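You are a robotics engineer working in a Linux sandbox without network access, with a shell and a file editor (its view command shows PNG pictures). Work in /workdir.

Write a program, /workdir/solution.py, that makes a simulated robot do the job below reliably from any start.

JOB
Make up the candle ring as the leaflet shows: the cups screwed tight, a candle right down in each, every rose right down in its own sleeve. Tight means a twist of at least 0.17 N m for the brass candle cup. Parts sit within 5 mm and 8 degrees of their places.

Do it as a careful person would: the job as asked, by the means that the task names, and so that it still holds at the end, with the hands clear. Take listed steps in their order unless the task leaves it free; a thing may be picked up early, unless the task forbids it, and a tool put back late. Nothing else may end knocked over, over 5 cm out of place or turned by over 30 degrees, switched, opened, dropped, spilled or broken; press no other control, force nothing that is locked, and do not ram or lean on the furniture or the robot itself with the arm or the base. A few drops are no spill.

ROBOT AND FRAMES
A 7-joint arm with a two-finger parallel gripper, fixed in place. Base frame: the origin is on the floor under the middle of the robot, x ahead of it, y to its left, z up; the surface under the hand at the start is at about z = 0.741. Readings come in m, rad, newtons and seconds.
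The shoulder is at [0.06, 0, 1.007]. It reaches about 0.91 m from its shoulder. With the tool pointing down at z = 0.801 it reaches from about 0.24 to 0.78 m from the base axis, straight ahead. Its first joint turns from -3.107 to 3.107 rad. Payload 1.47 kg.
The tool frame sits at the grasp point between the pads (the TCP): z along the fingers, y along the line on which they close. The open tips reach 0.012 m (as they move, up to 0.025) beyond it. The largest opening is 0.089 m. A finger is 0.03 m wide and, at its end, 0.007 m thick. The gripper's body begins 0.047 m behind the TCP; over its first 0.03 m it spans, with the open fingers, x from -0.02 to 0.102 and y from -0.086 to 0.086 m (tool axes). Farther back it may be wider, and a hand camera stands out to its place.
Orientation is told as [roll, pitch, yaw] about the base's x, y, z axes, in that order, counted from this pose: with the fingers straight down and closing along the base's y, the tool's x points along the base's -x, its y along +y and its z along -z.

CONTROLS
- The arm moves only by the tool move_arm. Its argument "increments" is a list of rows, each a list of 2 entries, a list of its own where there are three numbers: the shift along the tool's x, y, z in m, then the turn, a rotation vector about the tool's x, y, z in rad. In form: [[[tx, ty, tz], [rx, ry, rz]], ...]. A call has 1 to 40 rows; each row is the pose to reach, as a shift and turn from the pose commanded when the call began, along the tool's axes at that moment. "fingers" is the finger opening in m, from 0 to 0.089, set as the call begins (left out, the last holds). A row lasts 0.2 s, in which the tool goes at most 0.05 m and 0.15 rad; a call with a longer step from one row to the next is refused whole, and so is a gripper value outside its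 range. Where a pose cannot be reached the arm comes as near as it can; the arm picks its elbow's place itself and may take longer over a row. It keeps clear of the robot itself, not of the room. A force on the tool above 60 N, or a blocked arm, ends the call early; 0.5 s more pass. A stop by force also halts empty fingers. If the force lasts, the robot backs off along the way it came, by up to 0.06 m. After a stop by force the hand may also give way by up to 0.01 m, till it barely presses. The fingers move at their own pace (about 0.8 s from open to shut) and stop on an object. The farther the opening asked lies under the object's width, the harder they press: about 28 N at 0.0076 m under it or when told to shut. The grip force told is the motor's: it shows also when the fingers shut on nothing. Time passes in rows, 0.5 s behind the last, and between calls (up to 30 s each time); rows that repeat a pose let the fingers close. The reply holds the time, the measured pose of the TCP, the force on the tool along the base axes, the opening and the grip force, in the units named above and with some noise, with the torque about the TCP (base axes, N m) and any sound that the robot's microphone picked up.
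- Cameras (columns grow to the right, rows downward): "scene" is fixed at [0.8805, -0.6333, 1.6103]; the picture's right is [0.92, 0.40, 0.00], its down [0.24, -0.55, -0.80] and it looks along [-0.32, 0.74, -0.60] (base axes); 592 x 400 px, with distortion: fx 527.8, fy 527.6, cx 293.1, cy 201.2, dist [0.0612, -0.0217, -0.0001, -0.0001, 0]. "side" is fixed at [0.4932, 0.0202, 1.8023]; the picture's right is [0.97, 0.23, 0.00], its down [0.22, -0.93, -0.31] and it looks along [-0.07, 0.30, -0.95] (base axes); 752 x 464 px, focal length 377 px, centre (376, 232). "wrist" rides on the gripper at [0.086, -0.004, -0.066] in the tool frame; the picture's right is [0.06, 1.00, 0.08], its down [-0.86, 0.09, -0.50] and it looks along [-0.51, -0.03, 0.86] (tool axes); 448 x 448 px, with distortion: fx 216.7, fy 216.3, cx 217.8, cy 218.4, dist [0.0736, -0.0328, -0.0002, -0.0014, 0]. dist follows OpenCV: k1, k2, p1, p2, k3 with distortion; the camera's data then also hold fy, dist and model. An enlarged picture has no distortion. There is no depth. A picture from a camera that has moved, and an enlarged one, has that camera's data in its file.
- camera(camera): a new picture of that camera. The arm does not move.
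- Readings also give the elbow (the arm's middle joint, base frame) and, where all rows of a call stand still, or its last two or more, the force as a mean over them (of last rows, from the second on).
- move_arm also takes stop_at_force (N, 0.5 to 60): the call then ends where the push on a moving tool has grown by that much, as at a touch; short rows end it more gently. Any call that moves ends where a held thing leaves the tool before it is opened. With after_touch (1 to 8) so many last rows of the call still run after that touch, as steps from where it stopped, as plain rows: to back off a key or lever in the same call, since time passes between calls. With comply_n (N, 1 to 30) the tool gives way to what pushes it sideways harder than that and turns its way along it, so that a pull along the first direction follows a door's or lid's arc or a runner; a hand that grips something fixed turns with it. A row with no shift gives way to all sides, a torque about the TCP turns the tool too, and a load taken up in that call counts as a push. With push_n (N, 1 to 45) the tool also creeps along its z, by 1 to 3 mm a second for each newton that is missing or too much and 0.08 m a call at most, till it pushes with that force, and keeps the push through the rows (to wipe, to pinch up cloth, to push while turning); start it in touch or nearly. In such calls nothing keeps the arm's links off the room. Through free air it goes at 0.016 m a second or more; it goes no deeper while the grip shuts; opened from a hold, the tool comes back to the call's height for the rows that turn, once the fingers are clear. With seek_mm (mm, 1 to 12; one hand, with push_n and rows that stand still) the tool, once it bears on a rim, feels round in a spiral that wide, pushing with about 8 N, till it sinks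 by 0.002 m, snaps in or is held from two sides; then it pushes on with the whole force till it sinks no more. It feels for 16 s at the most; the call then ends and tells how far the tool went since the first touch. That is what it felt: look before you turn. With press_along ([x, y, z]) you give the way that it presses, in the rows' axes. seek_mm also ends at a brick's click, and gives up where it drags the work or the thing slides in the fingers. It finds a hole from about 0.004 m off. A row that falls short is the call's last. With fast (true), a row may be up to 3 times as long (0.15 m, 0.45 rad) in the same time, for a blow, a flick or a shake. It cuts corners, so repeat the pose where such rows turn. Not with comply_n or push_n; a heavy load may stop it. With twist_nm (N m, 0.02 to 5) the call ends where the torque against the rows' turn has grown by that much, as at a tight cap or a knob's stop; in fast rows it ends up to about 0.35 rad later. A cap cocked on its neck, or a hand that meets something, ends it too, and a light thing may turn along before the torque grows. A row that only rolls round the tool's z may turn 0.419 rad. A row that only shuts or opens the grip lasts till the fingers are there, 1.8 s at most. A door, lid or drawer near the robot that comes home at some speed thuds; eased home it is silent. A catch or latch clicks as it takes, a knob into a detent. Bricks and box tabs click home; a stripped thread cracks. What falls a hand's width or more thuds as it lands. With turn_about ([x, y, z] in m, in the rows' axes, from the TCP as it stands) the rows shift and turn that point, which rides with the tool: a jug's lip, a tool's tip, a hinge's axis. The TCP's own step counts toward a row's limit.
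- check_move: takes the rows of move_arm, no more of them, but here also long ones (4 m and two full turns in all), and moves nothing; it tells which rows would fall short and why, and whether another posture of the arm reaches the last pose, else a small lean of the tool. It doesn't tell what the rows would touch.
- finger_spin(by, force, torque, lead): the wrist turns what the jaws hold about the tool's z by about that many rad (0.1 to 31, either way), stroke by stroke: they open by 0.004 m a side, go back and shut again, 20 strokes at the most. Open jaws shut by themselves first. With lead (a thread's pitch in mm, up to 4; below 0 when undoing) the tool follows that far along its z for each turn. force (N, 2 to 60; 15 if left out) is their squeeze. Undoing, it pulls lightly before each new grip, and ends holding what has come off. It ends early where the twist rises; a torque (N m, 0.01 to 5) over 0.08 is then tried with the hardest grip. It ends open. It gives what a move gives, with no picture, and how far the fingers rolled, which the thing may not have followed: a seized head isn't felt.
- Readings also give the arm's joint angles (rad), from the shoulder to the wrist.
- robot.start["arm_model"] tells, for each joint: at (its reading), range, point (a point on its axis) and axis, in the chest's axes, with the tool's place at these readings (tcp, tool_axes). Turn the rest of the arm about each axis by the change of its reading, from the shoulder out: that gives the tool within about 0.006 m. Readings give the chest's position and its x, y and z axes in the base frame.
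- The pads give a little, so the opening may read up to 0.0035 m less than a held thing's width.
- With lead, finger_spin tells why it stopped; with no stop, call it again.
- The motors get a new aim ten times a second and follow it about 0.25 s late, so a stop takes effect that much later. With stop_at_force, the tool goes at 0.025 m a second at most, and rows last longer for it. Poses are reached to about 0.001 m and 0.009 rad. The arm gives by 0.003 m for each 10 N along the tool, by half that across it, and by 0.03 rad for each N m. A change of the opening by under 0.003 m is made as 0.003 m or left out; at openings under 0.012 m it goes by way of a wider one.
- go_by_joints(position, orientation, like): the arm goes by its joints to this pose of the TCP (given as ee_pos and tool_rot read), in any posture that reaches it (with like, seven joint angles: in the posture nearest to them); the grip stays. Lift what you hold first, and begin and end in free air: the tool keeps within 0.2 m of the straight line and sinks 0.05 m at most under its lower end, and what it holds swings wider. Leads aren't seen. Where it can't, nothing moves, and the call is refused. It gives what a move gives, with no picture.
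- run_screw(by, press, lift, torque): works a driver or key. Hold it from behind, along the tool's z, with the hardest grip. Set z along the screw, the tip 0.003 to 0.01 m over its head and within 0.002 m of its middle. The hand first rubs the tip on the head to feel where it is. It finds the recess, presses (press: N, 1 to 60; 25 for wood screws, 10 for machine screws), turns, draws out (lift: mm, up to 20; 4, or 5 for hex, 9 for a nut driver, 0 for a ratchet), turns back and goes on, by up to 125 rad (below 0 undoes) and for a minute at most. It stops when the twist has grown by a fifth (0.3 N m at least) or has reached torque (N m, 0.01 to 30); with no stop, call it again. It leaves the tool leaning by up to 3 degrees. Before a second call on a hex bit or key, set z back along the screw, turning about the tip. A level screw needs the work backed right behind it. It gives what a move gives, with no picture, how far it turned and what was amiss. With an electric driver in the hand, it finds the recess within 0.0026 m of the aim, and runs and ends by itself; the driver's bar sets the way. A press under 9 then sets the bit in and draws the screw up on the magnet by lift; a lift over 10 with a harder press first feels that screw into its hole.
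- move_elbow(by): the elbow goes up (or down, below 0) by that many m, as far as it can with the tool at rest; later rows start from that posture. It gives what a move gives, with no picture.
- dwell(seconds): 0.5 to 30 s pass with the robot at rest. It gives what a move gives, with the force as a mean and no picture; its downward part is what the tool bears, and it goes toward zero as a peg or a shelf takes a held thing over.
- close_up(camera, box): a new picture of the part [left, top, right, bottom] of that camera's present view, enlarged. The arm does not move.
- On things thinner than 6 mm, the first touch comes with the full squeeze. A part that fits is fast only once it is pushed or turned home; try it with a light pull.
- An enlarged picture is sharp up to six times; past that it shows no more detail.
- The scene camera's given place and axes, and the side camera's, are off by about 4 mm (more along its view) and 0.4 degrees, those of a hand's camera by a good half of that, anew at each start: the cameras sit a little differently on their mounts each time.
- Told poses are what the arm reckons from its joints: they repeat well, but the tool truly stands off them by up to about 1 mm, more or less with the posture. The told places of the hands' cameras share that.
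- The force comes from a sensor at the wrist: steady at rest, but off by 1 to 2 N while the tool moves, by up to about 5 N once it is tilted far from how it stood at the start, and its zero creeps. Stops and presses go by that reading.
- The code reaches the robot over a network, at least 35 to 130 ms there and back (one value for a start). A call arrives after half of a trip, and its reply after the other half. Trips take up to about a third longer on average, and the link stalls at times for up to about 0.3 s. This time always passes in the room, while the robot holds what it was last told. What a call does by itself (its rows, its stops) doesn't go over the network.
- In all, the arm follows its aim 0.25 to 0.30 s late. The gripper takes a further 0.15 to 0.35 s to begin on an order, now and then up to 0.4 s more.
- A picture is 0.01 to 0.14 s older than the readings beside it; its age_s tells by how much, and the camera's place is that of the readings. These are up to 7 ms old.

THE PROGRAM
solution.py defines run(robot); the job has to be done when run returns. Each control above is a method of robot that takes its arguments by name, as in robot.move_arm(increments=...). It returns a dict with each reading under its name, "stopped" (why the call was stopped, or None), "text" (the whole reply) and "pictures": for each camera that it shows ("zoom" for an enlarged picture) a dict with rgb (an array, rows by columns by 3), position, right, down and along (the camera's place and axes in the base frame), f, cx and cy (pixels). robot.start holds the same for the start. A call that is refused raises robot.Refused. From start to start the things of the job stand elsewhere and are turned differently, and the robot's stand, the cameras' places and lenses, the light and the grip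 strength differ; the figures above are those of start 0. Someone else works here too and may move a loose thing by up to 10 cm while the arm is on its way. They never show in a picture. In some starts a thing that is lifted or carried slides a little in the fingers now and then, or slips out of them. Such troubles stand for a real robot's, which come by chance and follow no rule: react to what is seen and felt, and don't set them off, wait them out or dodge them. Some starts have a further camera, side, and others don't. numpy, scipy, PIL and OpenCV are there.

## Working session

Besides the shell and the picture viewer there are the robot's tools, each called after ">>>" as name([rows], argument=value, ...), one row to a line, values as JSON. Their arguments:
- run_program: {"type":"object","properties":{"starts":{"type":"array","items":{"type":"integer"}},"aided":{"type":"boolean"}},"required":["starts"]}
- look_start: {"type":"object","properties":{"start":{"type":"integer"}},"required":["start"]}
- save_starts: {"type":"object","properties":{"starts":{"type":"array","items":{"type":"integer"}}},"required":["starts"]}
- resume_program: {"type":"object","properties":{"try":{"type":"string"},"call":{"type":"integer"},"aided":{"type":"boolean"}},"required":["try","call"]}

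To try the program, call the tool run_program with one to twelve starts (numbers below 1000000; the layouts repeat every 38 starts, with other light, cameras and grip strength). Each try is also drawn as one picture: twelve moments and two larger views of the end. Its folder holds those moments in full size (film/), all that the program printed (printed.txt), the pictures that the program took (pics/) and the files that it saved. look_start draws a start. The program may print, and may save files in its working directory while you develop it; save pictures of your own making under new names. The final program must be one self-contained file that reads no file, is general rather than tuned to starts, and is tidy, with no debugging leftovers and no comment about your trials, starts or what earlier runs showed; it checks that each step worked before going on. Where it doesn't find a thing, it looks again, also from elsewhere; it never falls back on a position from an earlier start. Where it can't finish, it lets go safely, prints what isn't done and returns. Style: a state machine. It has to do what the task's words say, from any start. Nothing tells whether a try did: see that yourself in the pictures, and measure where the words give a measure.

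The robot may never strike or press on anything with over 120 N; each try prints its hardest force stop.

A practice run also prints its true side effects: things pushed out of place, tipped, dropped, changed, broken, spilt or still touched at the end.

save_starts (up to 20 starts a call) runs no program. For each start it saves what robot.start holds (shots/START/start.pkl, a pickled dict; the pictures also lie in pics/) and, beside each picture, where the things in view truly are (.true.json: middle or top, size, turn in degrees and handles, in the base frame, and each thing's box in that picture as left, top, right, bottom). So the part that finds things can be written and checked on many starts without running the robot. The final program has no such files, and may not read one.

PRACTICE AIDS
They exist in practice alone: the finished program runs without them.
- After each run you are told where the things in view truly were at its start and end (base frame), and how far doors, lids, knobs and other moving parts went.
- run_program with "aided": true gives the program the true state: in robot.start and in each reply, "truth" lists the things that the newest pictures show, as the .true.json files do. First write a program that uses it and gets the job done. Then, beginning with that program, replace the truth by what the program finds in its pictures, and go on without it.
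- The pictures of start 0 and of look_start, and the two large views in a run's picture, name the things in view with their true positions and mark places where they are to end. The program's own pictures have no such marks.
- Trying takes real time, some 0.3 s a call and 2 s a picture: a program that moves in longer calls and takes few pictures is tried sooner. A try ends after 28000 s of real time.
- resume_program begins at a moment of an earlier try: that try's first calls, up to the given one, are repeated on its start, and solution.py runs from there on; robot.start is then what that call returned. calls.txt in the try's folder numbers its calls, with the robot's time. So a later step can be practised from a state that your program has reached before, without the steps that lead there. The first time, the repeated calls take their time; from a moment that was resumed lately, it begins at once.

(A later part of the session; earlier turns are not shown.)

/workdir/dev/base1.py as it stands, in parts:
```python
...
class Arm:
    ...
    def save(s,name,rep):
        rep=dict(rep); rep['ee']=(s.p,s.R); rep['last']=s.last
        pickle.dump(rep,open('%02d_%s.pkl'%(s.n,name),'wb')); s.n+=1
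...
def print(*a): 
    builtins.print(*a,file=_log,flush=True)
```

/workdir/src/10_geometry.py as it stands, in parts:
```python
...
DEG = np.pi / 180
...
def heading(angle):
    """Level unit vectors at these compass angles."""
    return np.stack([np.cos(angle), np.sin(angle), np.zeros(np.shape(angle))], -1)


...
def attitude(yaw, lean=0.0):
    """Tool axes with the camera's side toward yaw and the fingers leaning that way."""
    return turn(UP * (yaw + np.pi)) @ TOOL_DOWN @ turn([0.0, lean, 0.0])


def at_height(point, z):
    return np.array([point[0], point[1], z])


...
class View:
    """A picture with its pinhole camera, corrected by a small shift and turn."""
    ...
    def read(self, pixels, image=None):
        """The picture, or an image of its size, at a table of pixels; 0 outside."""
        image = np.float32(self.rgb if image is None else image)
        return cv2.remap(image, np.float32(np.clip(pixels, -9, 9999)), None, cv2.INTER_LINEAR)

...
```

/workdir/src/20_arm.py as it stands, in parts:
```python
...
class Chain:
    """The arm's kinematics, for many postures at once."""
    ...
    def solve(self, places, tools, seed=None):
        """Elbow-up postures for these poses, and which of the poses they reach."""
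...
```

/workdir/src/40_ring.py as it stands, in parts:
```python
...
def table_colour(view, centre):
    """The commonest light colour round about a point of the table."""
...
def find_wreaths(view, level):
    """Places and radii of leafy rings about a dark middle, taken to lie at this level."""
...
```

>>> run_program(starts=[0,2,3,4,6,7,9,10,11,12,16,17], aided=true)

```text
start 0: the program ran to its end; ended at 172 s after 123 calls; force stops 0; side effects: none; picture: runs/013_start0/film.png
truly, at the start (base frame, m): vine candle ring middle [0.426, 0.332, 0.777], turned 133.0 degrees; cream taper candle middle [0.538, 0.207, 0.809], turned -86.0 degrees; cream taper candle middle [0.591, 0.163, 0.809], turned 178.0 degrees; cream taper candle middle [0.645, 0.12, 0.809], turned -66.0 degrees; pink rose pick middle [0.229, 0.635, 0.76], turned 128.0 degrees; yellow rose pick middle [0.034, 0.51, 0.76], turned -163.0 degrees; purple rose pick middle [0.344, 0.568, 0.76], turned -11.0 degrees; purple rose pick middle [0.104, 0.363, 0.76], turned 54.0 degrees; yellow rose pick middle [0.268, 0.498, 0.76], turned 63.0 degrees; pink rose pick middle [0.148, 0.658, 0.76], turned 175.0 degrees; brass candle cup middle [0.504, 0.141, 0.76], turned -122.0 degrees; brass candle cup middle [0.546, 0.089, 0.76], turned -57.0 degrees; brass candle cup middle [0.606, -0.024, 0.76], turned -62.0 degrees; candle block middle [0.591, 0.163, 0.756], turned -39.0 degrees
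truly, at the end (base frame, m):

start 2: the program ran to its end; ended at 5 s after 4 calls; force stops 0; side effects: none; picture: runs/013_start2/film.png
truly, at the start (base frame, m): vine candle ring middle [0.373, 0.336, 0.765], turned -58.0 degrees; cream taper candle middle [0.561, 0.252, 0.796], turned 44.0 degrees; cream taper candle middle [0.616, 0.203, 0.796], turned -173.0 degrees; cream taper candle middle [0.672, 0.153, 0.796], turned -30.0 degrees; pink rose pick middle [0.195, 0.277, 0.762], turned 141.0 degrees; yellow rose pick middle [0.261, 0.66, 0.762], turned 156.0 degrees; purple rose pick middle [0.131, 0.339, 0.762], turned 166.0 degrees; purple rose pick middle [0.269, 0.476, 0.744], turned -119.0 degrees; yellow rose pick middle [-0.006, 0.623, 0.762], turned 85.0 degrees; pink rose pick middle [0.02, 0.441, 0.762], turned 1.0 degrees; brass candle cup middle [0.41, 0.143, 0.748], turned 77.0 degrees; brass candle cup middle [0.562, 0.138, 0.748], turned -13.0 degrees; brass candle cup middle [0.506, 0.048, 0.748], turned -162.0 degrees; candle block middle [0.616, 0.203, 0.745], turned -42.0 degrees
truly, at the end (base frame, m): vine candle ring middle [0.373, 0.336, 0.765], turned -58.0 degrees; cream taper candle middle [0.561, 0.252, 0.796], turned 44.0 degrees; cream taper candle middle [0.616, 0.203, 0.796], turned -173.0 degrees; cream taper candle middle [0.672, 0.153, 0.796], turned -30.0 degrees; pink rose pick middle [0.195, 0.277, 0.762], turned 141.0 degrees; yellow rose pick middle [0.261, 0.66, 0.762], turned 156.0 degrees; purple rose pick middle [0.131, 0.339, 0.762], turned 166.0 degrees; purple rose pick middle [0.269, 0.476, 0.744], turned -119.0 degrees; yellow rose pick middle [-0.006, 0.623, 0.762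], turned 85.0 degrees; pink rose pick middle [0.02, 0.441, 0.762], turned 1.0 degrees; brass candle cup middle [0.41, 0.143, 0.748], turned 77.0 degrees; brass candle cup middle [0.562, 0.138, 0.748], turned -13.0 degrees; brass candle cup middle [0.506, 0.048, 0.748], turned -162.0 degrees

start 3: the program ran to its end; ended at 5 s after 4 calls; force stops 0; side effects: none; picture: runs/013_start3/film.png
truly, at the start (base frame, m): vine candle ring middle [0.457, -0.159, 0.748], turned 74.0 degrees; cream taper candle middle [0.481, -0.377, 0.78], turned -130.0 degrees; cream taper candle middle [0.454, -0.443, 0.78], turned -86.0 degrees; cream taper candle middle [0.427, -0.509, 0.78], turned 62.0 degrees; pink rose pick middle [0.293, 0.152, 0.732], turned 179.0 degrees; purple rose pick middle [0.369, 0.248, 0.732], turned -50.0 degrees; yellow rose pick middle [0.632, 0.144, 0.732], turned 37.0 degrees; yellow rose pick middle [0.31, 0.241, 0.732], turned -113.0 degrees; purple rose pick middle [0.609, 0.047, 0.732], turned -158.0 degrees; pink rose pick middle [0.312, 0.059, 0.732], turned 90.0 degrees; brass candle cup middle [0.375, -0.38, 0.731], turned -91.0 degrees; brass candle cup middle [0.336, -0.442, 0.731], turned -60.0 degrees; brass candle cup middle [0.347, -0.611, 0.731], turned 42.0 degrees; candle block middle [0.454, -0.443, 0.727], turned -113.0 degrees
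truly, at the end (base frame, m): vine candle ring middle [0.457, -0.159, 0.748], turned 74.0 degrees; cream taper candle middle [0.481, -0.377, 0.78], turned -130.0 degrees; cream taper candle middle [0.454, -0.443, 0.78], turned -86.0 degrees; cream taper candle middle [0.427, -0.509, 0.78], turned 62.0 degrees; pink rose pick middle [0.293, 0.152, 0.732], turned 179.0 degrees; purple rose pick middle [0.369, 0.248, 0.732], turned -50.0 degrees; yellow rose pick middle [0.632, 0.144, 0.732], turned 37.0 degrees; yellow rose pick middle [0.31, 0.241, 0.732], turned -113.0 degrees; purple rose pick middle [0.609, 0.047, 0.732], turned -158.0 degrees; pink rose pick middle [0.312, 0.059, 0.732], turned 90.0 degrees; brass candle cup middle [0.375, -0.38, 0.731], turned -91.0 degrees; brass candle cup middle [0.336, -0.442, 0.731], turned -60.0 degrees; brass candle cup middle [0.347, -0.611, 0.731], turned 42.0 degrees; rose pick block middle [0.438, 0.14, 0.726], turned -94.0 degrees

start 4: the program ran to its end; ended at 56 s after 35 calls; force stops 0; side effects: none; picture: runs/013_start4/film.png
truly, at the start (base frame, m): vine candle ring middle [0.437, -0.036, 0.781], turned -103.0 degrees; cream taper candle middle [0.488, -0.226, 0.819], turned 105.0 degrees; cream taper candle middle [0.506, -0.298, 0.819], turned -105.0 degrees; cream taper candle middle [0.523, -0.371, 0.819], turned -106.0 degrees; pink rose pick middle [0.313, 0.278, 0.758], turned 27.0 degrees; yellow rose pick middle [0.286, 0.318, 0.757], turned -81.0 degrees; purple rose pick middle [0.416, 0.428, 0.758], turned -140.0 degrees; purple rose pick middle [0.532, 0.155, 0.758], turned -111.0 degrees; yellow rose pick middle [0.253, 0.156, 0.758], turned 50.0 degrees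; pink rose pick middle [0.478, 0.356, 0.777], turned 173.0 degrees; brass candle cup middle [0.328, -0.198, 0.76], turned 40.0 degrees; brass candle cup middle [0.399, -0.332, 0.76], turned -87.0 degrees; brass candle cup middle [0.228, -0.365, 0.76], turned 77.0 degrees; rose pick block middle [0.41, 0.251, 0.754], turned -96.0 degrees; terracotta pot middle [0.634, 0.273, 0.785], turned 7.0 degrees
truly, at the end (base frame, m): vine candle ring middle [0.437, -0.036, 0.781], turned -103.0 degrees; cream taper candle middle [0.488, -0.226, 0.819], turned 105.0 degrees; cream taper candle middle [0.506, -0.298, 0.819], turned -105.0 degrees; cream taper candle middle [0.523, -0.371, 0.819], turned -106.0 degrees; pink rose pick middle [0.313, 0.278, 0.758], turned 27.0 degrees; yellow rose pick middle [0.286, 0.318, 0.757], turned -81.0 degrees; purple rose pick middle [0.416, 0.428, 0.758], turned -140.0 degrees; purple rose pick middle [0.532, 0.155, 0.758], turned -111.0 degrees; yellow rose pick middle [0.253, 0.156, 0.758], turned 50.0 degrees; pink rose pick middle [0.478, 0.356, 0.777], turned 173.0 degrees; brass candle cup middle [0.328, -0.198, 0.76], turned 40.0 degrees; brass candle cup middle [0.399, -0.332, 0.76], turned -87.0 degrees; brass candle cup middle [0.228, -0.365, 0.76], turned 77.0 degrees; candle ring leaflet middle [0.75, -0.135, 0.882], turned -99.0 degrees; candle block middle [0.506, -0.298, 0.755], turned -76.0 degrees; rose pick block middle [0.41, 0.251, 0.754], turned -96.0 degrees

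start 6: the program ran to its end; ended at 147 s after 117 calls; force stops 0; side effects: none; picture: runs/013_start6/film.png
truly, at the start (base frame, m): vine candle ring middle [0.425, 0.398, 0.833], turned -31.0 degrees; cream taper candle middle [0.658, 0.33, 0.866], turned 120.0 degrees; cream taper candle middle [0.678, 0.256, 0.866], turned -139.0 degrees; cream taper candle middle [0.697, 0.182, 0.866], turned -133.0 degrees; pink rose pick middle [0.248, 0.343, 0.829], turned 99.0 degrees; yellow rose pick middle [0.165, 0.436, 0.829], turned 61.0 degrees; purple rose pick middle [0.335, 0.67, 0.829], turned -57.0 degrees; purple rose pick middle [0.284, 0.73, 0.829], turned 34.0 degrees; yellow rose pick middle [0.346, 0.588, 0.829], turned -35.0 degrees; pink rose pick middle [-0.01, 0.632, 0.829], turned 134.0 degrees; brass candle cup middle [0.509, 0.236, 0.815], turned 30.0 degrees; brass candle cup middle [0.577, 0.141, 0.815], turned -120.0 degrees; brass candle cup middle [0.563, 0.06, 0.815], turned 7.0 degrees; rose pick block middle [0.188, 0.588, 0.81], turned -46.0 degrees; candle ring leaflet middle [0.624, 0.625, 0.934], turned -43.0 degrees; candle block middle [0.678, 0.256, 0.811], turned -75.0 degrees
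truly, at the end (base frame, m): vine candle ring middle [0.425, 0.398, 0.833], turned -31.0 degrees; cream taper candle middle [0.658, 0.33, 0.866], turned 120.0 degrees; cream taper candle middle [0.678, 0.256, 0.866], turned -139.0 degrees; cream taper candle middle [0.697, 0.182, 0.866], turned -133.0 degrees; pink rose pick middle [0.248, 0.343, 0.829], turned 99.0 degrees; yellow rose pick middle [0.165, 0.436, 0.829], turned 61.0 degrees; purple rose pick middle [0.335, 0.67, 0.829], turned -57.0 degrees; purple rose pick middle [0.284, 0.73, 0.829], turned 34.0 degrees; yellow rose pick middle [0.346, 0.588, 0.829], turned -35.0 degrees; pink rose pick middle [-0.01, 0.632, 0.829], turned 134.0 degrees; brass candle cup middle [0.509, 0.236, 0.815], turned 30.0 degrees; brass candle cup middle [0.577, 0.141, 0.815], turned -120.0 degrees; brass candle cup middle [0.563, 0.06, 0.815], turned 7.0 degrees; bath salts jar middle [0.06, 0.766, 0.844], turned -129.0 degrees; rose pick block middle [0.188, 0.588, 0.81], turned -46.0 degrees

start 7: the program ran to its end; ended at 31 s after 24 calls; force stops 0; side effects: none; picture: runs/013_start7/film.png
truly, at the start (base frame, m): vine candle ring middle [0.588, 0.332, 0.72], turned -50.0 degrees; cream taper candle middle [0.734, 0.191, 0.748], turned 105.0 degrees; cream taper candle middle [0.733, 0.124, 0.748], turned 146.0 degrees; cream taper candle middle [0.732, 0.057, 0.748], turned 139.0 degrees; pink rose pick middle [0.472, 0.198, 0.717], turned 141.0 degrees; yellow rose pick middle [0.376, 0.277, 0.717], turned -34.0 degrees; purple rose pick middle [0.263, 0.555, 0.717], turned 65.0 degrees; purple rose pick middle [0.283, 0.388, 0.717], turned -38.0 degrees; yellow rose pick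 middle [0.463, 0.547, 0.717], turned -62.0 degrees; pink rose pick middle [0.431, 0.622, 0.717], turned 59.0 degrees; brass candle cup middle [0.547, 0.087, 0.705], turned -18.0 degrees; brass candle cup middle [0.659, 0.034, 0.705], turned -65.0 degrees; brass candle cup middle [0.674, -0.098, 0.705], turned -157.0 degrees
truly, at the end (base frame, m): vine candle ring middle [0.588, 0.332, 0.72], turned -50.0 degrees; cream taper candle middle [0.734, 0.191, 0.748], turned 105.0 degrees; cream taper candle middle [0.733, 0.124, 0.748], turned 146.0 degrees; cream taper candle middle [0.732, 0.057, 0.748], turned 139.0 degrees; pink rose pick middle [0.472, 0.198, 0.717], turned 141.0 degrees; yellow rose pick middle [0.376, 0.277, 0.717], turned -34.0 degrees; purple rose pick middle [0.263, 0.555, 0.717], turned 65.0 degrees; purple rose pick middle [0.283, 0.388, 0.717], turned -38.0 degrees; yellow rose pick middle [0.463, 0.547, 0.717], turned -62.0 degrees; pink rose pick middle [0.431, 0.622, 0.717], turned 59.0 degrees; brass candle cup middle [0.547, 0.087, 0.705], turned -18.0 degrees; brass candle cup middle [0.659, 0.034, 0.705], turned -65.0 degrees; brass candle cup middle [0.674, -0.098, 0.705], turned -157.0 degrees; candle block middle [0.733, 0.124, 0.701], turned -91.0 degrees; candle ring leaflet middle [0.773, 0.571, 0.815], turned -49.0 degrees; rose pick block middle [0.354, 0.473, 0.701], turned -26.0 degrees

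start 9: the program ran to its end; ended at 52 s after 35 calls; force stops 0; side effects: none; picture: runs/013_start9/film.png
truly, at the start (base frame, m): vine candle ring middle [0.527, 0.04, 0.776], turned 93.0 degrees; cream taper candle middle [0.712, -0.152, 0.808], turned 155.0 degrees; cream taper candle middle [0.696, -0.225, 0.808], turned 117.0 degrees; cream taper candle middle [0.68, -0.298, 0.808], turned -80.0 degrees; pink rose pick middle [0.362, 0.274, 0.773], turned -5.0 degrees; yellow rose pick middle [0.632, 0.437, 0.773], turned 158.0 degrees; purple rose pick middle [0.35, 0.486, 0.773], turned -179.0 degrees; purple rose pick middle [0.354, 0.39, 0.773], turned 161.0 degrees; yellow rose pick middle [0.421, 0.26, 0.779], turned 168.0 degrees; pink rose pick middle [0.593, 0.259, 0.773], turned 40.0 degrees; brass candle cup middle [0.469, -0.162, 0.759], turned 61.0 degrees; brass candle cup middle [0.451, -0.236, 0.759], turned 47.0 degrees; brass candle cup middle [0.6, -0.499, 0.759], turned -18.0 degrees; rose pick block middle [0.472, 0.333, 0.755], turned -95.0 degrees
truly, at the end (base frame, m): vine candle ring middle [0.527, 0.04, 0.776], turned 93.0 degrees; cream taper candle middle [0.712, -0.152, 0.808], turned 155.0 degrees; cream taper candle middle [0.696, -0.225, 0.808], turned 117.0 degrees; cream taper candle middle [0.68, -0.298, 0.808], turned -80.0 degrees; pink rose pick middle [0.362, 0.274, 0.773], turned -5.0 degrees; yellow rose pick middle [0.632, 0.437, 0.773], turned 158.0 degrees; purple rose pick middle [0.35, 0.486, 0.773], turned -179.0 degrees; purple rose pick middle [0.354, 0.39, 0.773], turned 161.0 degrees; yellow rose pick middle [0.421, 0.26, 0.779], turned 168.0 degrees; pink rose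 pick middle [0.593, 0.259, 0.773], turned 40.0 degrees; brass candle cup middle [0.469, -0.162, 0.759], turned 61.0 degrees; brass candle cup middle [0.451, -0.236, 0.759], turned 47.0 degrees; brass candle cup middle [0.6, -0.499, 0.759], turned -18.0 degrees; candle ring leaflet middle [0.873, -0.001, 0.87], turned -76.0 degrees; rose pick block middle [0.472, 0.333, 0.755], turned -95.0 degrees; candle block middle [0.696, -0.225, 0.756], turned -102.0 degrees

start 10: the program ran to its end; ended at 5 s after 4 calls; force stops 0; side effects: none; picture: runs/013_start10/film.png
truly, at the start (base frame, m): vine candle ring middle [0.419, -0.119, 0.718], turned -108.0 degrees; cream taper candle middle [0.428, -0.312, 0.748], turned 133.0 degrees; cream taper candle middle [0.433, -0.377, 0.748], turned -89.0 degrees; cream taper candle middle [0.438, -0.443, 0.748], turned 72.0 degrees; pink rose pick middle [0.327, 0.311, 0.701], turned -1.0 degrees; yellow rose pick middle [0.298, 0.148, 0.701], turned 35.0 degrees; purple rose pick middle [0.501, 0.108, 0.701], turned 89.0 degrees; purple rose pick middle [0.24, -0.071, 0.701], turned 168.0 degrees; yellow rose pick middle [0.246, 0.073, 0.701], turned -83.0 degrees; pink rose pick middle [0.515, 0.233, 0.701], turned -170.0 degrees; brass candle cup middle [0.273, -0.294, 0.701], turned 12.0 degrees; brass candle cup middle [0.329, -0.296, 0.701], turned -138.0 degrees; brass candle cup middle [0.35, -0.392, 0.701], turned -20.0 degrees; candle ring leaflet middle [0.675, -0.163, 0.821], turned -87.0 degrees; rose pick block middle [0.383, 0.141, 0.697], turned -94.0 degrees; candle block middle [0.433, -0.377, 0.698], turned -86.0 degrees
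truly, at the end (base frame, m): vine candle ring middle [0.419, -0.119, 0.718], turned -108.0 degrees; cream taper candle middle [0.428, -0.312, 0.748], turned 133.0 degrees; cream taper candle middle [0.433, -0.377, 0.748], turned -89.0 degrees; cream taper candle middle [0.438, -0.443, 0.748], turned 72.0 degrees; pink rose pick middle [0.327, 0.311, 0.701], turned -1.0 degrees; yellow rose pick middle [0.298, 0.148, 0.701], turned 35.0 degrees; purple rose pick middle [0.501, 0.108, 0.701], turned 89.0 degrees; purple rose pick middle [0.24, -0.071, 0.701], turned 168.0 degrees; yellow rose pick middle [0.246, 0.073, 0.701], turned -83.0 degrees; pink rose pick middle [0.515, 0.233, 0.701], turned -170.0 degrees; brass candle cup middle [0.273, -0.294, 0.701], turned 12.0 degrees; brass candle cup middle [0.329, -0.296, 0.701], turned -138.0 degrees; brass candle cup middle [0.35, -0.392, 0.701], turned -20.0 degrees; rose pick block middle [0.383, 0.141, 0.697], turned -94.0 degrees; candle ring leaflet middle [0.675, -0.163, 0.821], turned -87.0 degrees; bath salts jar middle [0.543, 0.397, 0.732], turned 111.0 degrees

start 11: the program ran to its end; ended at 167 s after 123 calls; force stops 0; side effects: none; picture: runs/013_start11/film.png
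truly, at the start (base frame, m): vine candle ring middle [0.482, 0.27, 0.705], turned -62.0 degrees; cream taper candle middle [0.695, 0.121, 0.74], turned 26.0 degrees; cream taper candle middle [0.723, 0.054, 0.74], turned 128.0 degrees; cream taper candle middle [0.752, -0.013, 0.74], turned -133.0 degrees; pink rose pick middle [0.287, 0.677, 0.685], turned 127.0 degrees; yellow rose pick middle [0.117, 0.481, 0.685], turned -119.0 degrees; purple rose pick middle [0.433, 0.457, 0.685], turned -21.0 degrees; purple rose pick middle [0.397, 0.589, 0.685], turned 45.0 degrees; yellow rose pick middle [0.241, 0.319, 0.685], turned -51.0 degrees; pink rose pick middle [0.195, 0.426, 0.685], turned -80.0 degrees; brass candle cup middle [0.535, 0.07, 0.686], turned 72.0 degrees; brass candle cup middle [0.501, -0.036, 0.686], turned -65.0 degrees; brass candle cup middle [0.572, -0.045, 0.686], turned 46.0 degrees; candle block middle [0.723, 0.054, 0.682], turned -67.0 degrees; word block middle [0.918, -0.016, 0.733], turned 69.0 degrees
truly, at the end (base frame, m): vine candle ring middle [0.482, 0.27, 0.705], turned -62.0 degrees; cream taper candle middle [0.695, 0.121, 0.74], turned 26.0 degrees; cream taper candle middle [0.723, 0.054, 0.74], turned 128.0 degrees; cream taper candle middle [0.752, -0.013, 0.74], turned -133.0 degrees; pink rose pick middle [0.287, 0.677, 0.685], turned 127.0 degrees; yellow rose pick middle [0.117, 0.481, 0.685], turned -119.0 degrees; purple rose pick middle [0.433, 0.457, 0.685], turned -21.0 degrees; purple rose pick middle [0.397, 0.589, 0.685], turned 45.0 degrees; yellow rose pick middle [0.241, 0.319, 0.685], turned -51.0 degrees; pink rose pick middle [0.195, 0.426, 0.685], turned -80.0 degrees; brass candle cup middle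 [0.535, 0.07, 0.686], turned 72.0 degrees; brass candle cup middle [0.501, -0.036, 0.686], turned -65.0 degrees; brass candle cup middle [0.572, -0.045, 0.686], turned 46.0 degrees; rose pick block middle [0.275, 0.49, 0.681], turned -40.0 degrees

start 12: the program ran to its end; ended at 5 s after 4 calls; force stops 0; side effects: none; picture: runs/013_start12/film.png
truly, at the start (base frame, m): vine candle ring middle [0.42, -0.172, 0.737], turned -103.0 degrees; cream taper candle middle [0.404, -0.394, 0.77], turned -131.0 degrees; cream taper candle middle [0.393, -0.474, 0.77], turned 21.0 degrees; cream taper candle middle [0.381, -0.554, 0.77], turned -64.0 degrees; pink rose pick middle [0.325, 0.147, 0.733], turned -130.0 degrees; purple rose pick middle [0.254, 0.001, 0.733], turned 163.0 degrees; yellow rose pick middle [0.619, 0.05, 0.733], turned 46.0 degrees; yellow rose pick middle [0.232, -0.15, 0.733], turned -60.0 degrees; purple rose pick middle [0.362, 0.258, 0.733], turned 132.0 degrees; pink rose pick middle [0.46, 0.292, 0.733], turned 131.0 degrees; brass candle cup middle [0.29, -0.377, 0.719], turned 83.0 degrees; brass candle cup middle [0.254, -0.429, 0.719], turned 94.0 degrees; brass candle cup middle [0.252, -0.515, 0.719], turned 61.0 degrees; rose pick block middle [0.439, 0.117, 0.714], turned -103.0 degrees; terracotta pot middle [0.621, 0.197, 0.746], turned -40.0 degrees; candle ring leaflet middle [0.75, -0.211, 0.834], turned -110.0 degrees
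truly, at the end (base frame, m): vine candle ring middle [0.42, -0.172, 0.737], turned -103.0 degrees; cream taper candle middle [0.404, -0.394, 0.77], turned -131.0 degrees; cream taper candle middle [0.393, -0.474, 0.77], turned 21.0 degrees; cream taper candle middle [0.381, -0.554, 0.77], turned -64.0 degrees; pink rose pick middle [0.325, 0.147, 0.733], turned -130.0 degrees; purple rose pick middle [0.254, 0.001, 0.733], turned 163.0 degrees; yellow rose pick middle [0.619, 0.05, 0.733], turned 46.0 degrees; yellow rose pick middle [0.232, -0.15, 0.733], turned -60.0 degrees; purple rose pick middle [0.362, 0.258, 0.733], turned 132.0 degrees; pink rose pick middle [0.46, 0.292, 0.733], turned 131.0 degrees; brass candle cup middle [0.29, -0.377, 0.719], turned 83.0 degrees; brass candle cup middle [0.254, -0.429, 0.719], turned 94.0 degrees; brass candle cup middle [0.252, -0.515, 0.719], turned 61.0 degrees; rose pick block middle [0.439, 0.117, 0.714], turned -103.0 degrees; terracotta pot middle [0.621, 0.197, 0.746], turned -40.0 degrees

start 16: the program ran to its end; ended at 57 s after 35 calls; force stops 0; side effects: none; picture: runs/013_start16/film.png
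truly, at the start (base frame, m): vine candle ring middle [0.456, 0.096, 0.849], turned -84.0 degrees; cream taper candle middle [0.543, -0.121, 0.884], turned -170.0 degrees; cream taper candle middle [0.586, -0.189, 0.884], turned -90.0 degrees; cream taper candle middle [0.629, -0.257, 0.884], turned -156.0 degrees; pink rose pick middle [0.576, 0.372, 0.845], turned 106.0 degrees; yellow rose pick middle [0.578, 0.441, 0.845], turned -78.0 degrees; purple rose pick middle [0.176, 0.444, 0.845], turned 28.0 degrees; purple rose pick middle [0.411, 0.449, 0.845], turned -81.0 degrees; yellow rose pick middle [0.575, 0.559, 0.845], turned -155.0 degrees; pink rose pick middle [0.182, 0.526, 0.845], turned 103.0 degrees; brass candle cup middle [0.437, -0.138, 0.83], turned -161.0 degrees; brass candle cup middle [0.47, -0.203, 0.83], turned 23.0 degrees; brass candle cup middle [0.51, -0.265, 0.83], turned -94.0 degrees; rose pick block middle [0.337, 0.407, 0.825], turned -72.0 degrees
truly, at the end (base frame, m): vine candle ring middle [0.456, 0.096, 0.849], turned -84.0 degrees; cream taper candle middle [0.543, -0.121, 0.884], turned -170.0 degrees; cream taper candle middle [0.586, -0.189, 0.884], turned -90.0 degrees; cream taper candle middle [0.629, -0.257, 0.884], turned -156.0 degrees; pink rose pick middle [0.576, 0.372, 0.845], turned 106.0 degrees; yellow rose pick middle [0.578, 0.441, 0.845], turned -78.0 degrees; purple rose pick middle [0.176, 0.444, 0.845], turned 28.0 degrees; purple rose pick middle [0.411, 0.449, 0.845], turned -81.0 degrees; yellow rose pick middle [0.575, 0.559, 0.845], turned -155.0 degrees; pink rose pick middle [0.182, 0.526, 0.845], turned 103.0 degrees; brass candle cup middle [0.437, -0.138, 0.83], turned -161.0 degrees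; brass candle cup middle [0.47, -0.203, 0.83], turned 23.0 degrees; brass candle cup middle [0.51, -0.265, 0.83], turned -94.0 degrees; candle block middle [0.586, -0.189, 0.826], turned -58.0 degrees; candle ring leaflet middle [0.808, 0.221, 0.951], turned -71.0 degrees; rose pick block middle [0.337, 0.407, 0.825], turned -72.0 degrees

start 17: the program ran to its end; ended at 74 s after 63 calls; force stops 1, the hardest at 60 N; side effects: none; picture: runs/013_start17/film.png
truly, at the start (base frame, m): vine candle ring middle [0.411, 0.341, 0.645], turned 17.0 degrees; cream taper candle middle [0.589, 0.149, 0.675], turned -169.0 degrees; cream taper candle middle [0.621, 0.085, 0.675], turned 133.0 degrees; cream taper candle middle [0.653, 0.021, 0.675], turned -122.0 degrees; pink rose pick middle [0.319, 0.551, 0.642], turned 115.0 degrees; yellow rose pick middle [0.074, 0.452, 0.642], turned -126.0 degrees; purple rose pick middle [0.352, 0.634, 0.642], turned -72.0 degrees; purple rose pick middle [0.13, 0.606, 0.638], turned -157.0 degrees; yellow rose pick middle [0.267, 0.653, 0.642], turned -98.0 degrees; pink rose pick middle [0.149, 0.359, 0.642], turned 148.0 degrees; brass candle cup middle [0.393, 0.056, 0.629], turned 101.0 degrees; brass candle cup middle [0.474, 0.013, 0.629], turned -47.0 degrees; brass candle cup middle [0.576, -0.089, 0.629], turned 77.0 degrees; candle block middle [0.621, 0.085, 0.625], turned -64.0 degrees; candle ring leaflet middle [0.658, 0.493, 0.728], turned -59.0 degrees; rose pick block middle [0.19, 0.503, 0.624], turned -52.0 degrees
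truly, at the end (base frame, m): vine candle ring middle [0.411, 0.341, 0.645], turned 17.0 degrees; cream taper candle middle [0.589, 0.149, 0.675], turned -169.0 degrees; cream taper candle middle [0.621, 0.085, 0.675], turned 133.0 degrees; cream taper candle middle [0.653, 0.021, 0.675], turned -122.0 degrees; pink rose pick middle [0.319, 0.551, 0.642], turned 115.0 degrees; yellow rose pick middle [0.074, 0.452, 0.642], turned -126.0 degrees; purple rose pick middle [0.352, 0.634, 0.642], turned -72.0 degrees; purple rose pick middle [0.13, 0.606, 0.638], turned -157.0 degrees; yellow rose pick middle [0.267, 0.653, 0.642], turned -98.0 degrees; pink rose pick middle [0.149, 0.359, 0.642], turned 148.0 degrees; brass candle cup middle [0.393, 0.056, 0.629], turned 101.0 degrees; brass candle cup middle [0.474, 0.013, 0.629], turned -47.0 degrees; brass candle cup middle [0.576, -0.089, 0.629], turned 77.0 degrees; candle block middle [0.621, 0.085, 0.625], turned -64.0 degrees
```

```bash
cd /workdir; for d in $(ls -d runs/013*); do echo $d $(tail -n +4 $d/log.txt | tail -3); done; df -h . | tail -1
```

```text
runs/013_start0 done
runs/013_start10 raise Trouble("no pose for the hand is both free and in reach") <run_path>.Trouble: no pose for the hand is both free and in reach
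runs/013_start11 done
runs/013_start12 raise Trouble("no pose for the hand is both free and in reach") <run_path>.Trouble: no pose for the hand is both free and in reach
runs/013_start16 raise Trouble("no pose for the hand is both free and in reach") <run_path>.Trouble: no pose for the hand is both free and in reach
runs/013_start17 raise Trouble("no pose for the hand is both free and in reach") <run_path>.Trouble: no pose for the hand is both free and in reach
runs/013_start2 ~~~~~^^^ IndexError: list index out of range
runs/013_start3 raise Trouble("no pose for the hand is both free and in reach") <run_path>.Trouble: no pose for the hand is both free and in reach
runs/013_start4 raise Trouble("no pose for the hand is both free and in reach") <run_path>.Trouble: no pose for the hand is both free and in reach
runs/013_start6 purple rose pick 2 no pose for the hand is both free and in reach purple rose pick 1 no pose for the hand is both free and in reach done
runs/013_start7 raise Trouble("a pose is out of reach") <run_path>.Trouble: a pose is out of reach
runs/013_start9 raise Trouble("no pose for the hand is both free and in reach") <run_path>.Trouble: no pose for the hand is both free and in reach
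/dev/vda        252G  2.0G   80G   3% /
```

```bash
cd /workdir; for s in 3 4 16 17 7; do grep -A1 "in collect" runs/013_start$s/log.txt | tail -1; done; tail -12 runs/013_start17/calls.txt; cat > dev/lib.py <<'E'
import glob, pickle, sys, os, json, time
src=''.join(open(f).read() for f in sorted(glob.glob('/workdir/src/*.py')))
open('/tmp/all_src.py','w').write(src)
exec(compile(src,'/tmp/all_src.py','exec'))
from PIL import Image
np.set_printoptions(precision=4,suppress=True,linewidth=170,legacy='1.25')
def revive(v):
    if isinstance(v,dict) and v.get('isview'):
        o=View.__new__(View); o.__dict__.update(v); return o
    if isinstance(v,list): return [revive(x) for x in v]
    if isinstance(v,dict): return {k:revive(x) for k,x in v.items()}
    return v
def data(s):
    return revive(pickle.load(open(sorted(glob.glob(f'/workdir/runs/*_start{s}/data.pkl'))[-1],'rb')))
def show(tiles,cols,size=None,out='/workdir/v/m.png'):
    T=[]
    for t in tiles:
        t=np.clip(t,0,255).astype('uint8')
        if t.ndim==2: t=np.dstack([t]*3)
        if size: t=cv2.resize(t,(size,int(size*t.shape[0]/t.shape[1])),interpolation=cv2.INTER_AREA)
        T.append(t)
    h=max(t.shape[0] for t in T); w=max(t.shape[1] for t in T)
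    M=np.zeros((h*((len(T)+cols-1)//cols),w*cols,3),'uint8')
    for k,t in enumerate(T): M[k//cols*h:k//cols*h+t.shape[0],k%cols*w:k%cols*w+t.shape[1]]=t
    Image.fromarray(M).save(out)
E
cat > dev/t5.py <<'E'
from lib import *
for s in (3,4,10):
    st=pickle.load(open(f'/workdir/shots/{s}/start.pkl','rb')); ch=Chain(st)
    level=st['ee_pos'][2]-.32
    R=attitude(0.2,30*DEG); p=at_height(ch.shoulder+0.45*heading(0.2),level+0.5)-R@[0.086,0,-0.066]
    print(st['joint angles'],p,ch.solve(p,R))
D=data(2); print(find_wreaths(D['first'],D['level']+.04), table_colour(D['first'],np.array([.5,.1,.78])))
show([D['first'].rgb,np.array(Image.open(sorted(glob.glob('/workdir/runs/013_start17/film/*'))[-1]).convert('RGB'))],2)
E
python3 dev/t5.py; cat runs/013_start3/calls.txt; tail -4 runs/013_start4/calls.txt
```

```text
    arm.aim([at_height(c+0.1*heading(yaw),level+0.42)],[attitude(yaw,10*DEG)])
    D['survey'].append(down(at_height(sh+rad*heading(y+b),ring.table+0.42)))
    D['survey'].append(down(at_height(sh+rad*heading(y+b),ring.table+0.42)))
    arm.aim([centre+0.26*UP],[attitude(y,85*DEG)]); D['leaf']=[arm.picture()]
    arm.travel(centre+h*UP+off*heading(y+yaw),attitude(y+yaw)); D['cal'].append(arm.picture(centre,1.3*ring.radius))
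52 66.9 s go_by_joints
53 67.0 s close_up
54 68.3 s go_by_joints
55 68.4 s close_up
56 69.7 s go_by_joints
57 69.8 s close_up
58 71.7 s go_by_joints
59 71.8 s close_up
60 73.0 s go_by_joints
61 73.1 s close_up
62 74.2 s go_by_joints
63 74.3 s close_up
[-0.586, -0.393, 0.086, 2.131, 0.033, 1.401, 2.628] [0.4604 0.081  1.1497] (array([[ 0.2002, -0.6228,  0.    ,  2.2735, -0.0001,  0.9673,  0.0003]]), array([ True]))
[1.216, -0.621, -0.592, 2.122, -0.33, 1.553, -2.419] [0.4604 0.0812 1.1719] (array([[ 0.2   , -0.6098,  0.    ,  2.2015, -0.0001,  1.0262,  0.0001]]), array([ True]))
[1.241, 0.981, -1.768, 1.967, 0.958, 1.506, 2.372] [0.4603 0.0812 1.034 ] (array([[ 0.2004, -0.6121,  0.0001,  2.5977, -0.0002,  0.6324,  0.0004]]), array([ True]))
[] [247.1621 230.3584 172.2251]
1 0.1 s close_up
2 1.3 s move_arm
3 5.0 s go_by_joints
4 5.1 s close_up
32 41.9 s move_arm
33 48.1 s move_arm
34 53.0 s move_arm
35 55.5 s move_arm
```

View /workdir/v/m.png

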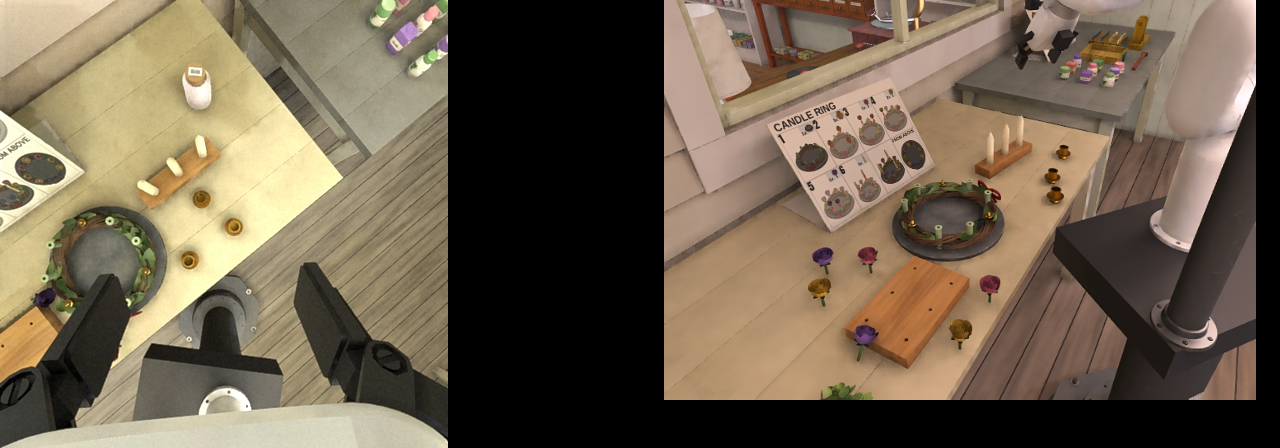

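```bash
cd /workdir && ls && ls src dev runs && cat src/10_geometry.py
```

```text
dev
mont.py
pics
runs
shots
solution.py
src
start0
summ.py
v
dev:
base0.py
base1.py
collect.py
e1.py
lib.py
stats_.py
t1.py
t2.py
t3.py
t4.py
t5.py

runs:
002_start1
003_start0
004_start0
005_start0
006_start0
007_start0
008_start0
009_start0
010_start0
011_start0
012_start0
012_start1
013_start0
013_start10
013_start11
013_start12
013_start16
013_start17
013_start2
013_start3
013_start4
013_start6
013_start7
013_start9

src:
10_geometry.py
20_arm.py
40_ring.py
"""Makes up the candle ring as its leaflet shows: cups, roses, candles.

The job is a state machine (class Job). The ring, the parts, the leaflet and whatever
else stands about are found with the hand camera, heights are checked by touch, and
every step is checked by force and by sight before the next one begins.
Lengths are in metres and angles in radians.
"""
import itertools

import cv2
import numpy as np
from scipy import ndimage
from scipy.optimize import least_squares
from scipy.spatial import cKDTree
from scipy.spatial.transform import Rotation

DEG = np.pi / 180
UP = np.array([0.0, 0.0, 1.0])
TOOL_DOWN = np.diag([-1.0, 1.0, -1.0])
WIDE_OPEN = 0.089
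LEVERS = np.array([0.5, 0.5, 0.3, 0.4, 0.2, 0.2, 0.08])  # hand travel per radian of each joint


class Trouble(Exception):
    """A step did not work out; the message says what was seen or felt."""


class Slipped(Trouble):
    """The held part has left the fingers."""


# ---------------------------------------------------------------- geometry

def norm(vector):
    return np.linalg.norm(vector, axis=-1)


def unit(vector):
    vector = np.asarray(vector, float)
    return vector / np.maximum(norm(vector)[..., None], 1e-12)


def turn(vector):
    return Rotation.from_rotvec(vector).as_matrix()


def turn_vector(matrix):
    return Rotation.from_matrix(matrix).as_rotvec()


def wrap(angle):
    return (angle + np.pi) % (2 * np.pi) - np.pi


def round_about(count):
    return np.arange(count) * 2 * np.pi / count


def heading(angle):
    """Level unit vectors at these compass angles."""
    return np.stack([np.cos(angle), np.sin(angle), np.zeros(np.shape(angle))], -1)


def bearing(vector):
    return np.arctan2(vector[..., 1], vector[..., 0])


def between(a, b):
    return np.arccos(np.clip(np.sum(unit(a) * unit(b), -1), -1, 1))


def across(axis):
    """Two unit vectors square to the axis and to each other."""
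    first = unit(np.cross(axis, UP if abs(axis[2]) < 0.7 else [0.0, 1.0, 0.0]))
    return first, np.cross(axis, first)


def swing(a, b):
    """The smallest turn that takes direction a to direction b."""
    normal = np.cross(a, b)
    return turn(between(a, b) * (unit(normal) if norm(normal) > 1e-9 else across(a)[0]))


def attitude(yaw, lean=0.0):
    """Tool axes with the camera's side toward yaw and the fingers leaning that way."""
    return turn(UP * (yaw + np.pi)) @ TOOL_DOWN @ turn([0.0, lean, 0.0])


def at_height(point, z):
    return np.array([point[0], point[1], z])


def lattice(centre, half, step, u=(1.0, 0.0, 0.0), v=(0.0, 1.0, 0.0)):
    """A square of points about the centre; columns run along u and rows along v."""
    count = int(round(half / step))
    ticks = np.arange(-count, count + 1) * step
    return centre + ticks[None, :, None] * np.array(u) + ticks[:, None, None] * np.array(v)


def crossing(eyes, rays):
    """The point nearest to all the rays, and by how much each one misses it."""
    eyes, rays = np.array(eyes), np.array(rays)
    flatten = np.eye(3) - rays[:, :, None] * rays[:, None, :]
    point = np.linalg.lstsq(flatten.sum(0), np.einsum("nij,nj->i", flatten, eyes), rcond=None)[0]
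    return point, norm(np.einsum("nij,nj->ni", flatten, point - eyes))


def disc(radius):
    size = 2 * max(1, int(round(radius))) + 1
    return cv2.getStructuringElement(cv2.MORPH_ELLIPSE, (size, size))


def band_mean(image, inner, outer):
    """The mean over a ring-shaped band about each pixel."""
    reach = int(np.ceil(outer))
    radius = np.hypot(*np.mgrid[-reach:reach + 1, -reach:reach + 1])
    kernel = ((radius >= inner) & (radius <= outer)).astype(np.float32)
    return cv2.filter2D(np.float32(image), -1, kernel / kernel.sum())


def peaks(score, apart, least, count):
    """Row and column of the highest local maxima, the best first."""
    top = (score == ndimage.maximum_filter(score, 2 * int(apart) + 1)) & (score > least)
    found = []
    for cell in np.argwhere(top)[np.argsort(-score[top])]:
        if len(found) < count and all(norm(cell - np.array(other)) > apart for other in found):
            found.append(tuple(cell))
    return found


class View:
    """A picture with its pinhole camera, corrected by a small shift and turn."""

    def __init__(self, picture, fix=np.zeros(6)):
        self.rgb = np.asarray(picture["rgb"], np.uint8)
        self.focal = float(picture["f"])
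        self.middle = np.array([picture["cx"], picture["cy"]], float)
        self.told_eye = np.array(picture["position"], float)
        axes = np.column_stack([picture["right"], picture["down"], picture["along"]])
        self.told_axes = Rotation.from_matrix(axes).as_matrix()
        self.unmasked = np.ones(self.rgb.shape[:2], np.uint8)
        self.correct(fix)

    def correct(self, fix):
        self.eye = self.told_eye + self.told_axes @ fix[:3]
        self.axes = self.told_axes @ turn(fix[3:])

    def depth(self, points):
        return (points - self.eye) @ self.axes[:, 2]

    def project(self, points):
        local = (points - self.eye) @ self.axes
        return self.middle + self.focal * local[..., :2] / np.maximum(local[..., 2:], 1e-3)

    def ray(self, pixels):
        flat = (np.asarray(pixels, float) - self.middle) / self.focal
        return unit(flat @ self.axes[:, :2].T + self.axes[:, 2])

    def on_level(self, pixels, z):
        rays = self.ray(pixels)
        return self.eye + rays * (z - self.eye[2]) / np.minimum(rays[..., 2:], -1e-3)

    def read(self, pixels, image=None):
        """The picture, or an image of its size, at a table of pixels; 0 outside."""
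        image = np.float32(self.rgb if image is None else image)
        return cv2.remap(image, np.float32(np.clip(pixels, -9, 9999)), None, cv2.INTER_LINEAR)

    def sample(self, points, image=None):
        return self.read(self.project(points), image)

    def shows(self, points):
        """Which of a table of points lie in the picture and not behind the hand."""
        return self.sample(points, self.unmasked) > 0.99

    def mask(self, corners):
        hull = cv2.convexHull(np.int32(np.clip(self.project(corners), -5000, 5000)))
        cv2.fillConvexPoly(self.unmasked, hull, 0)
```

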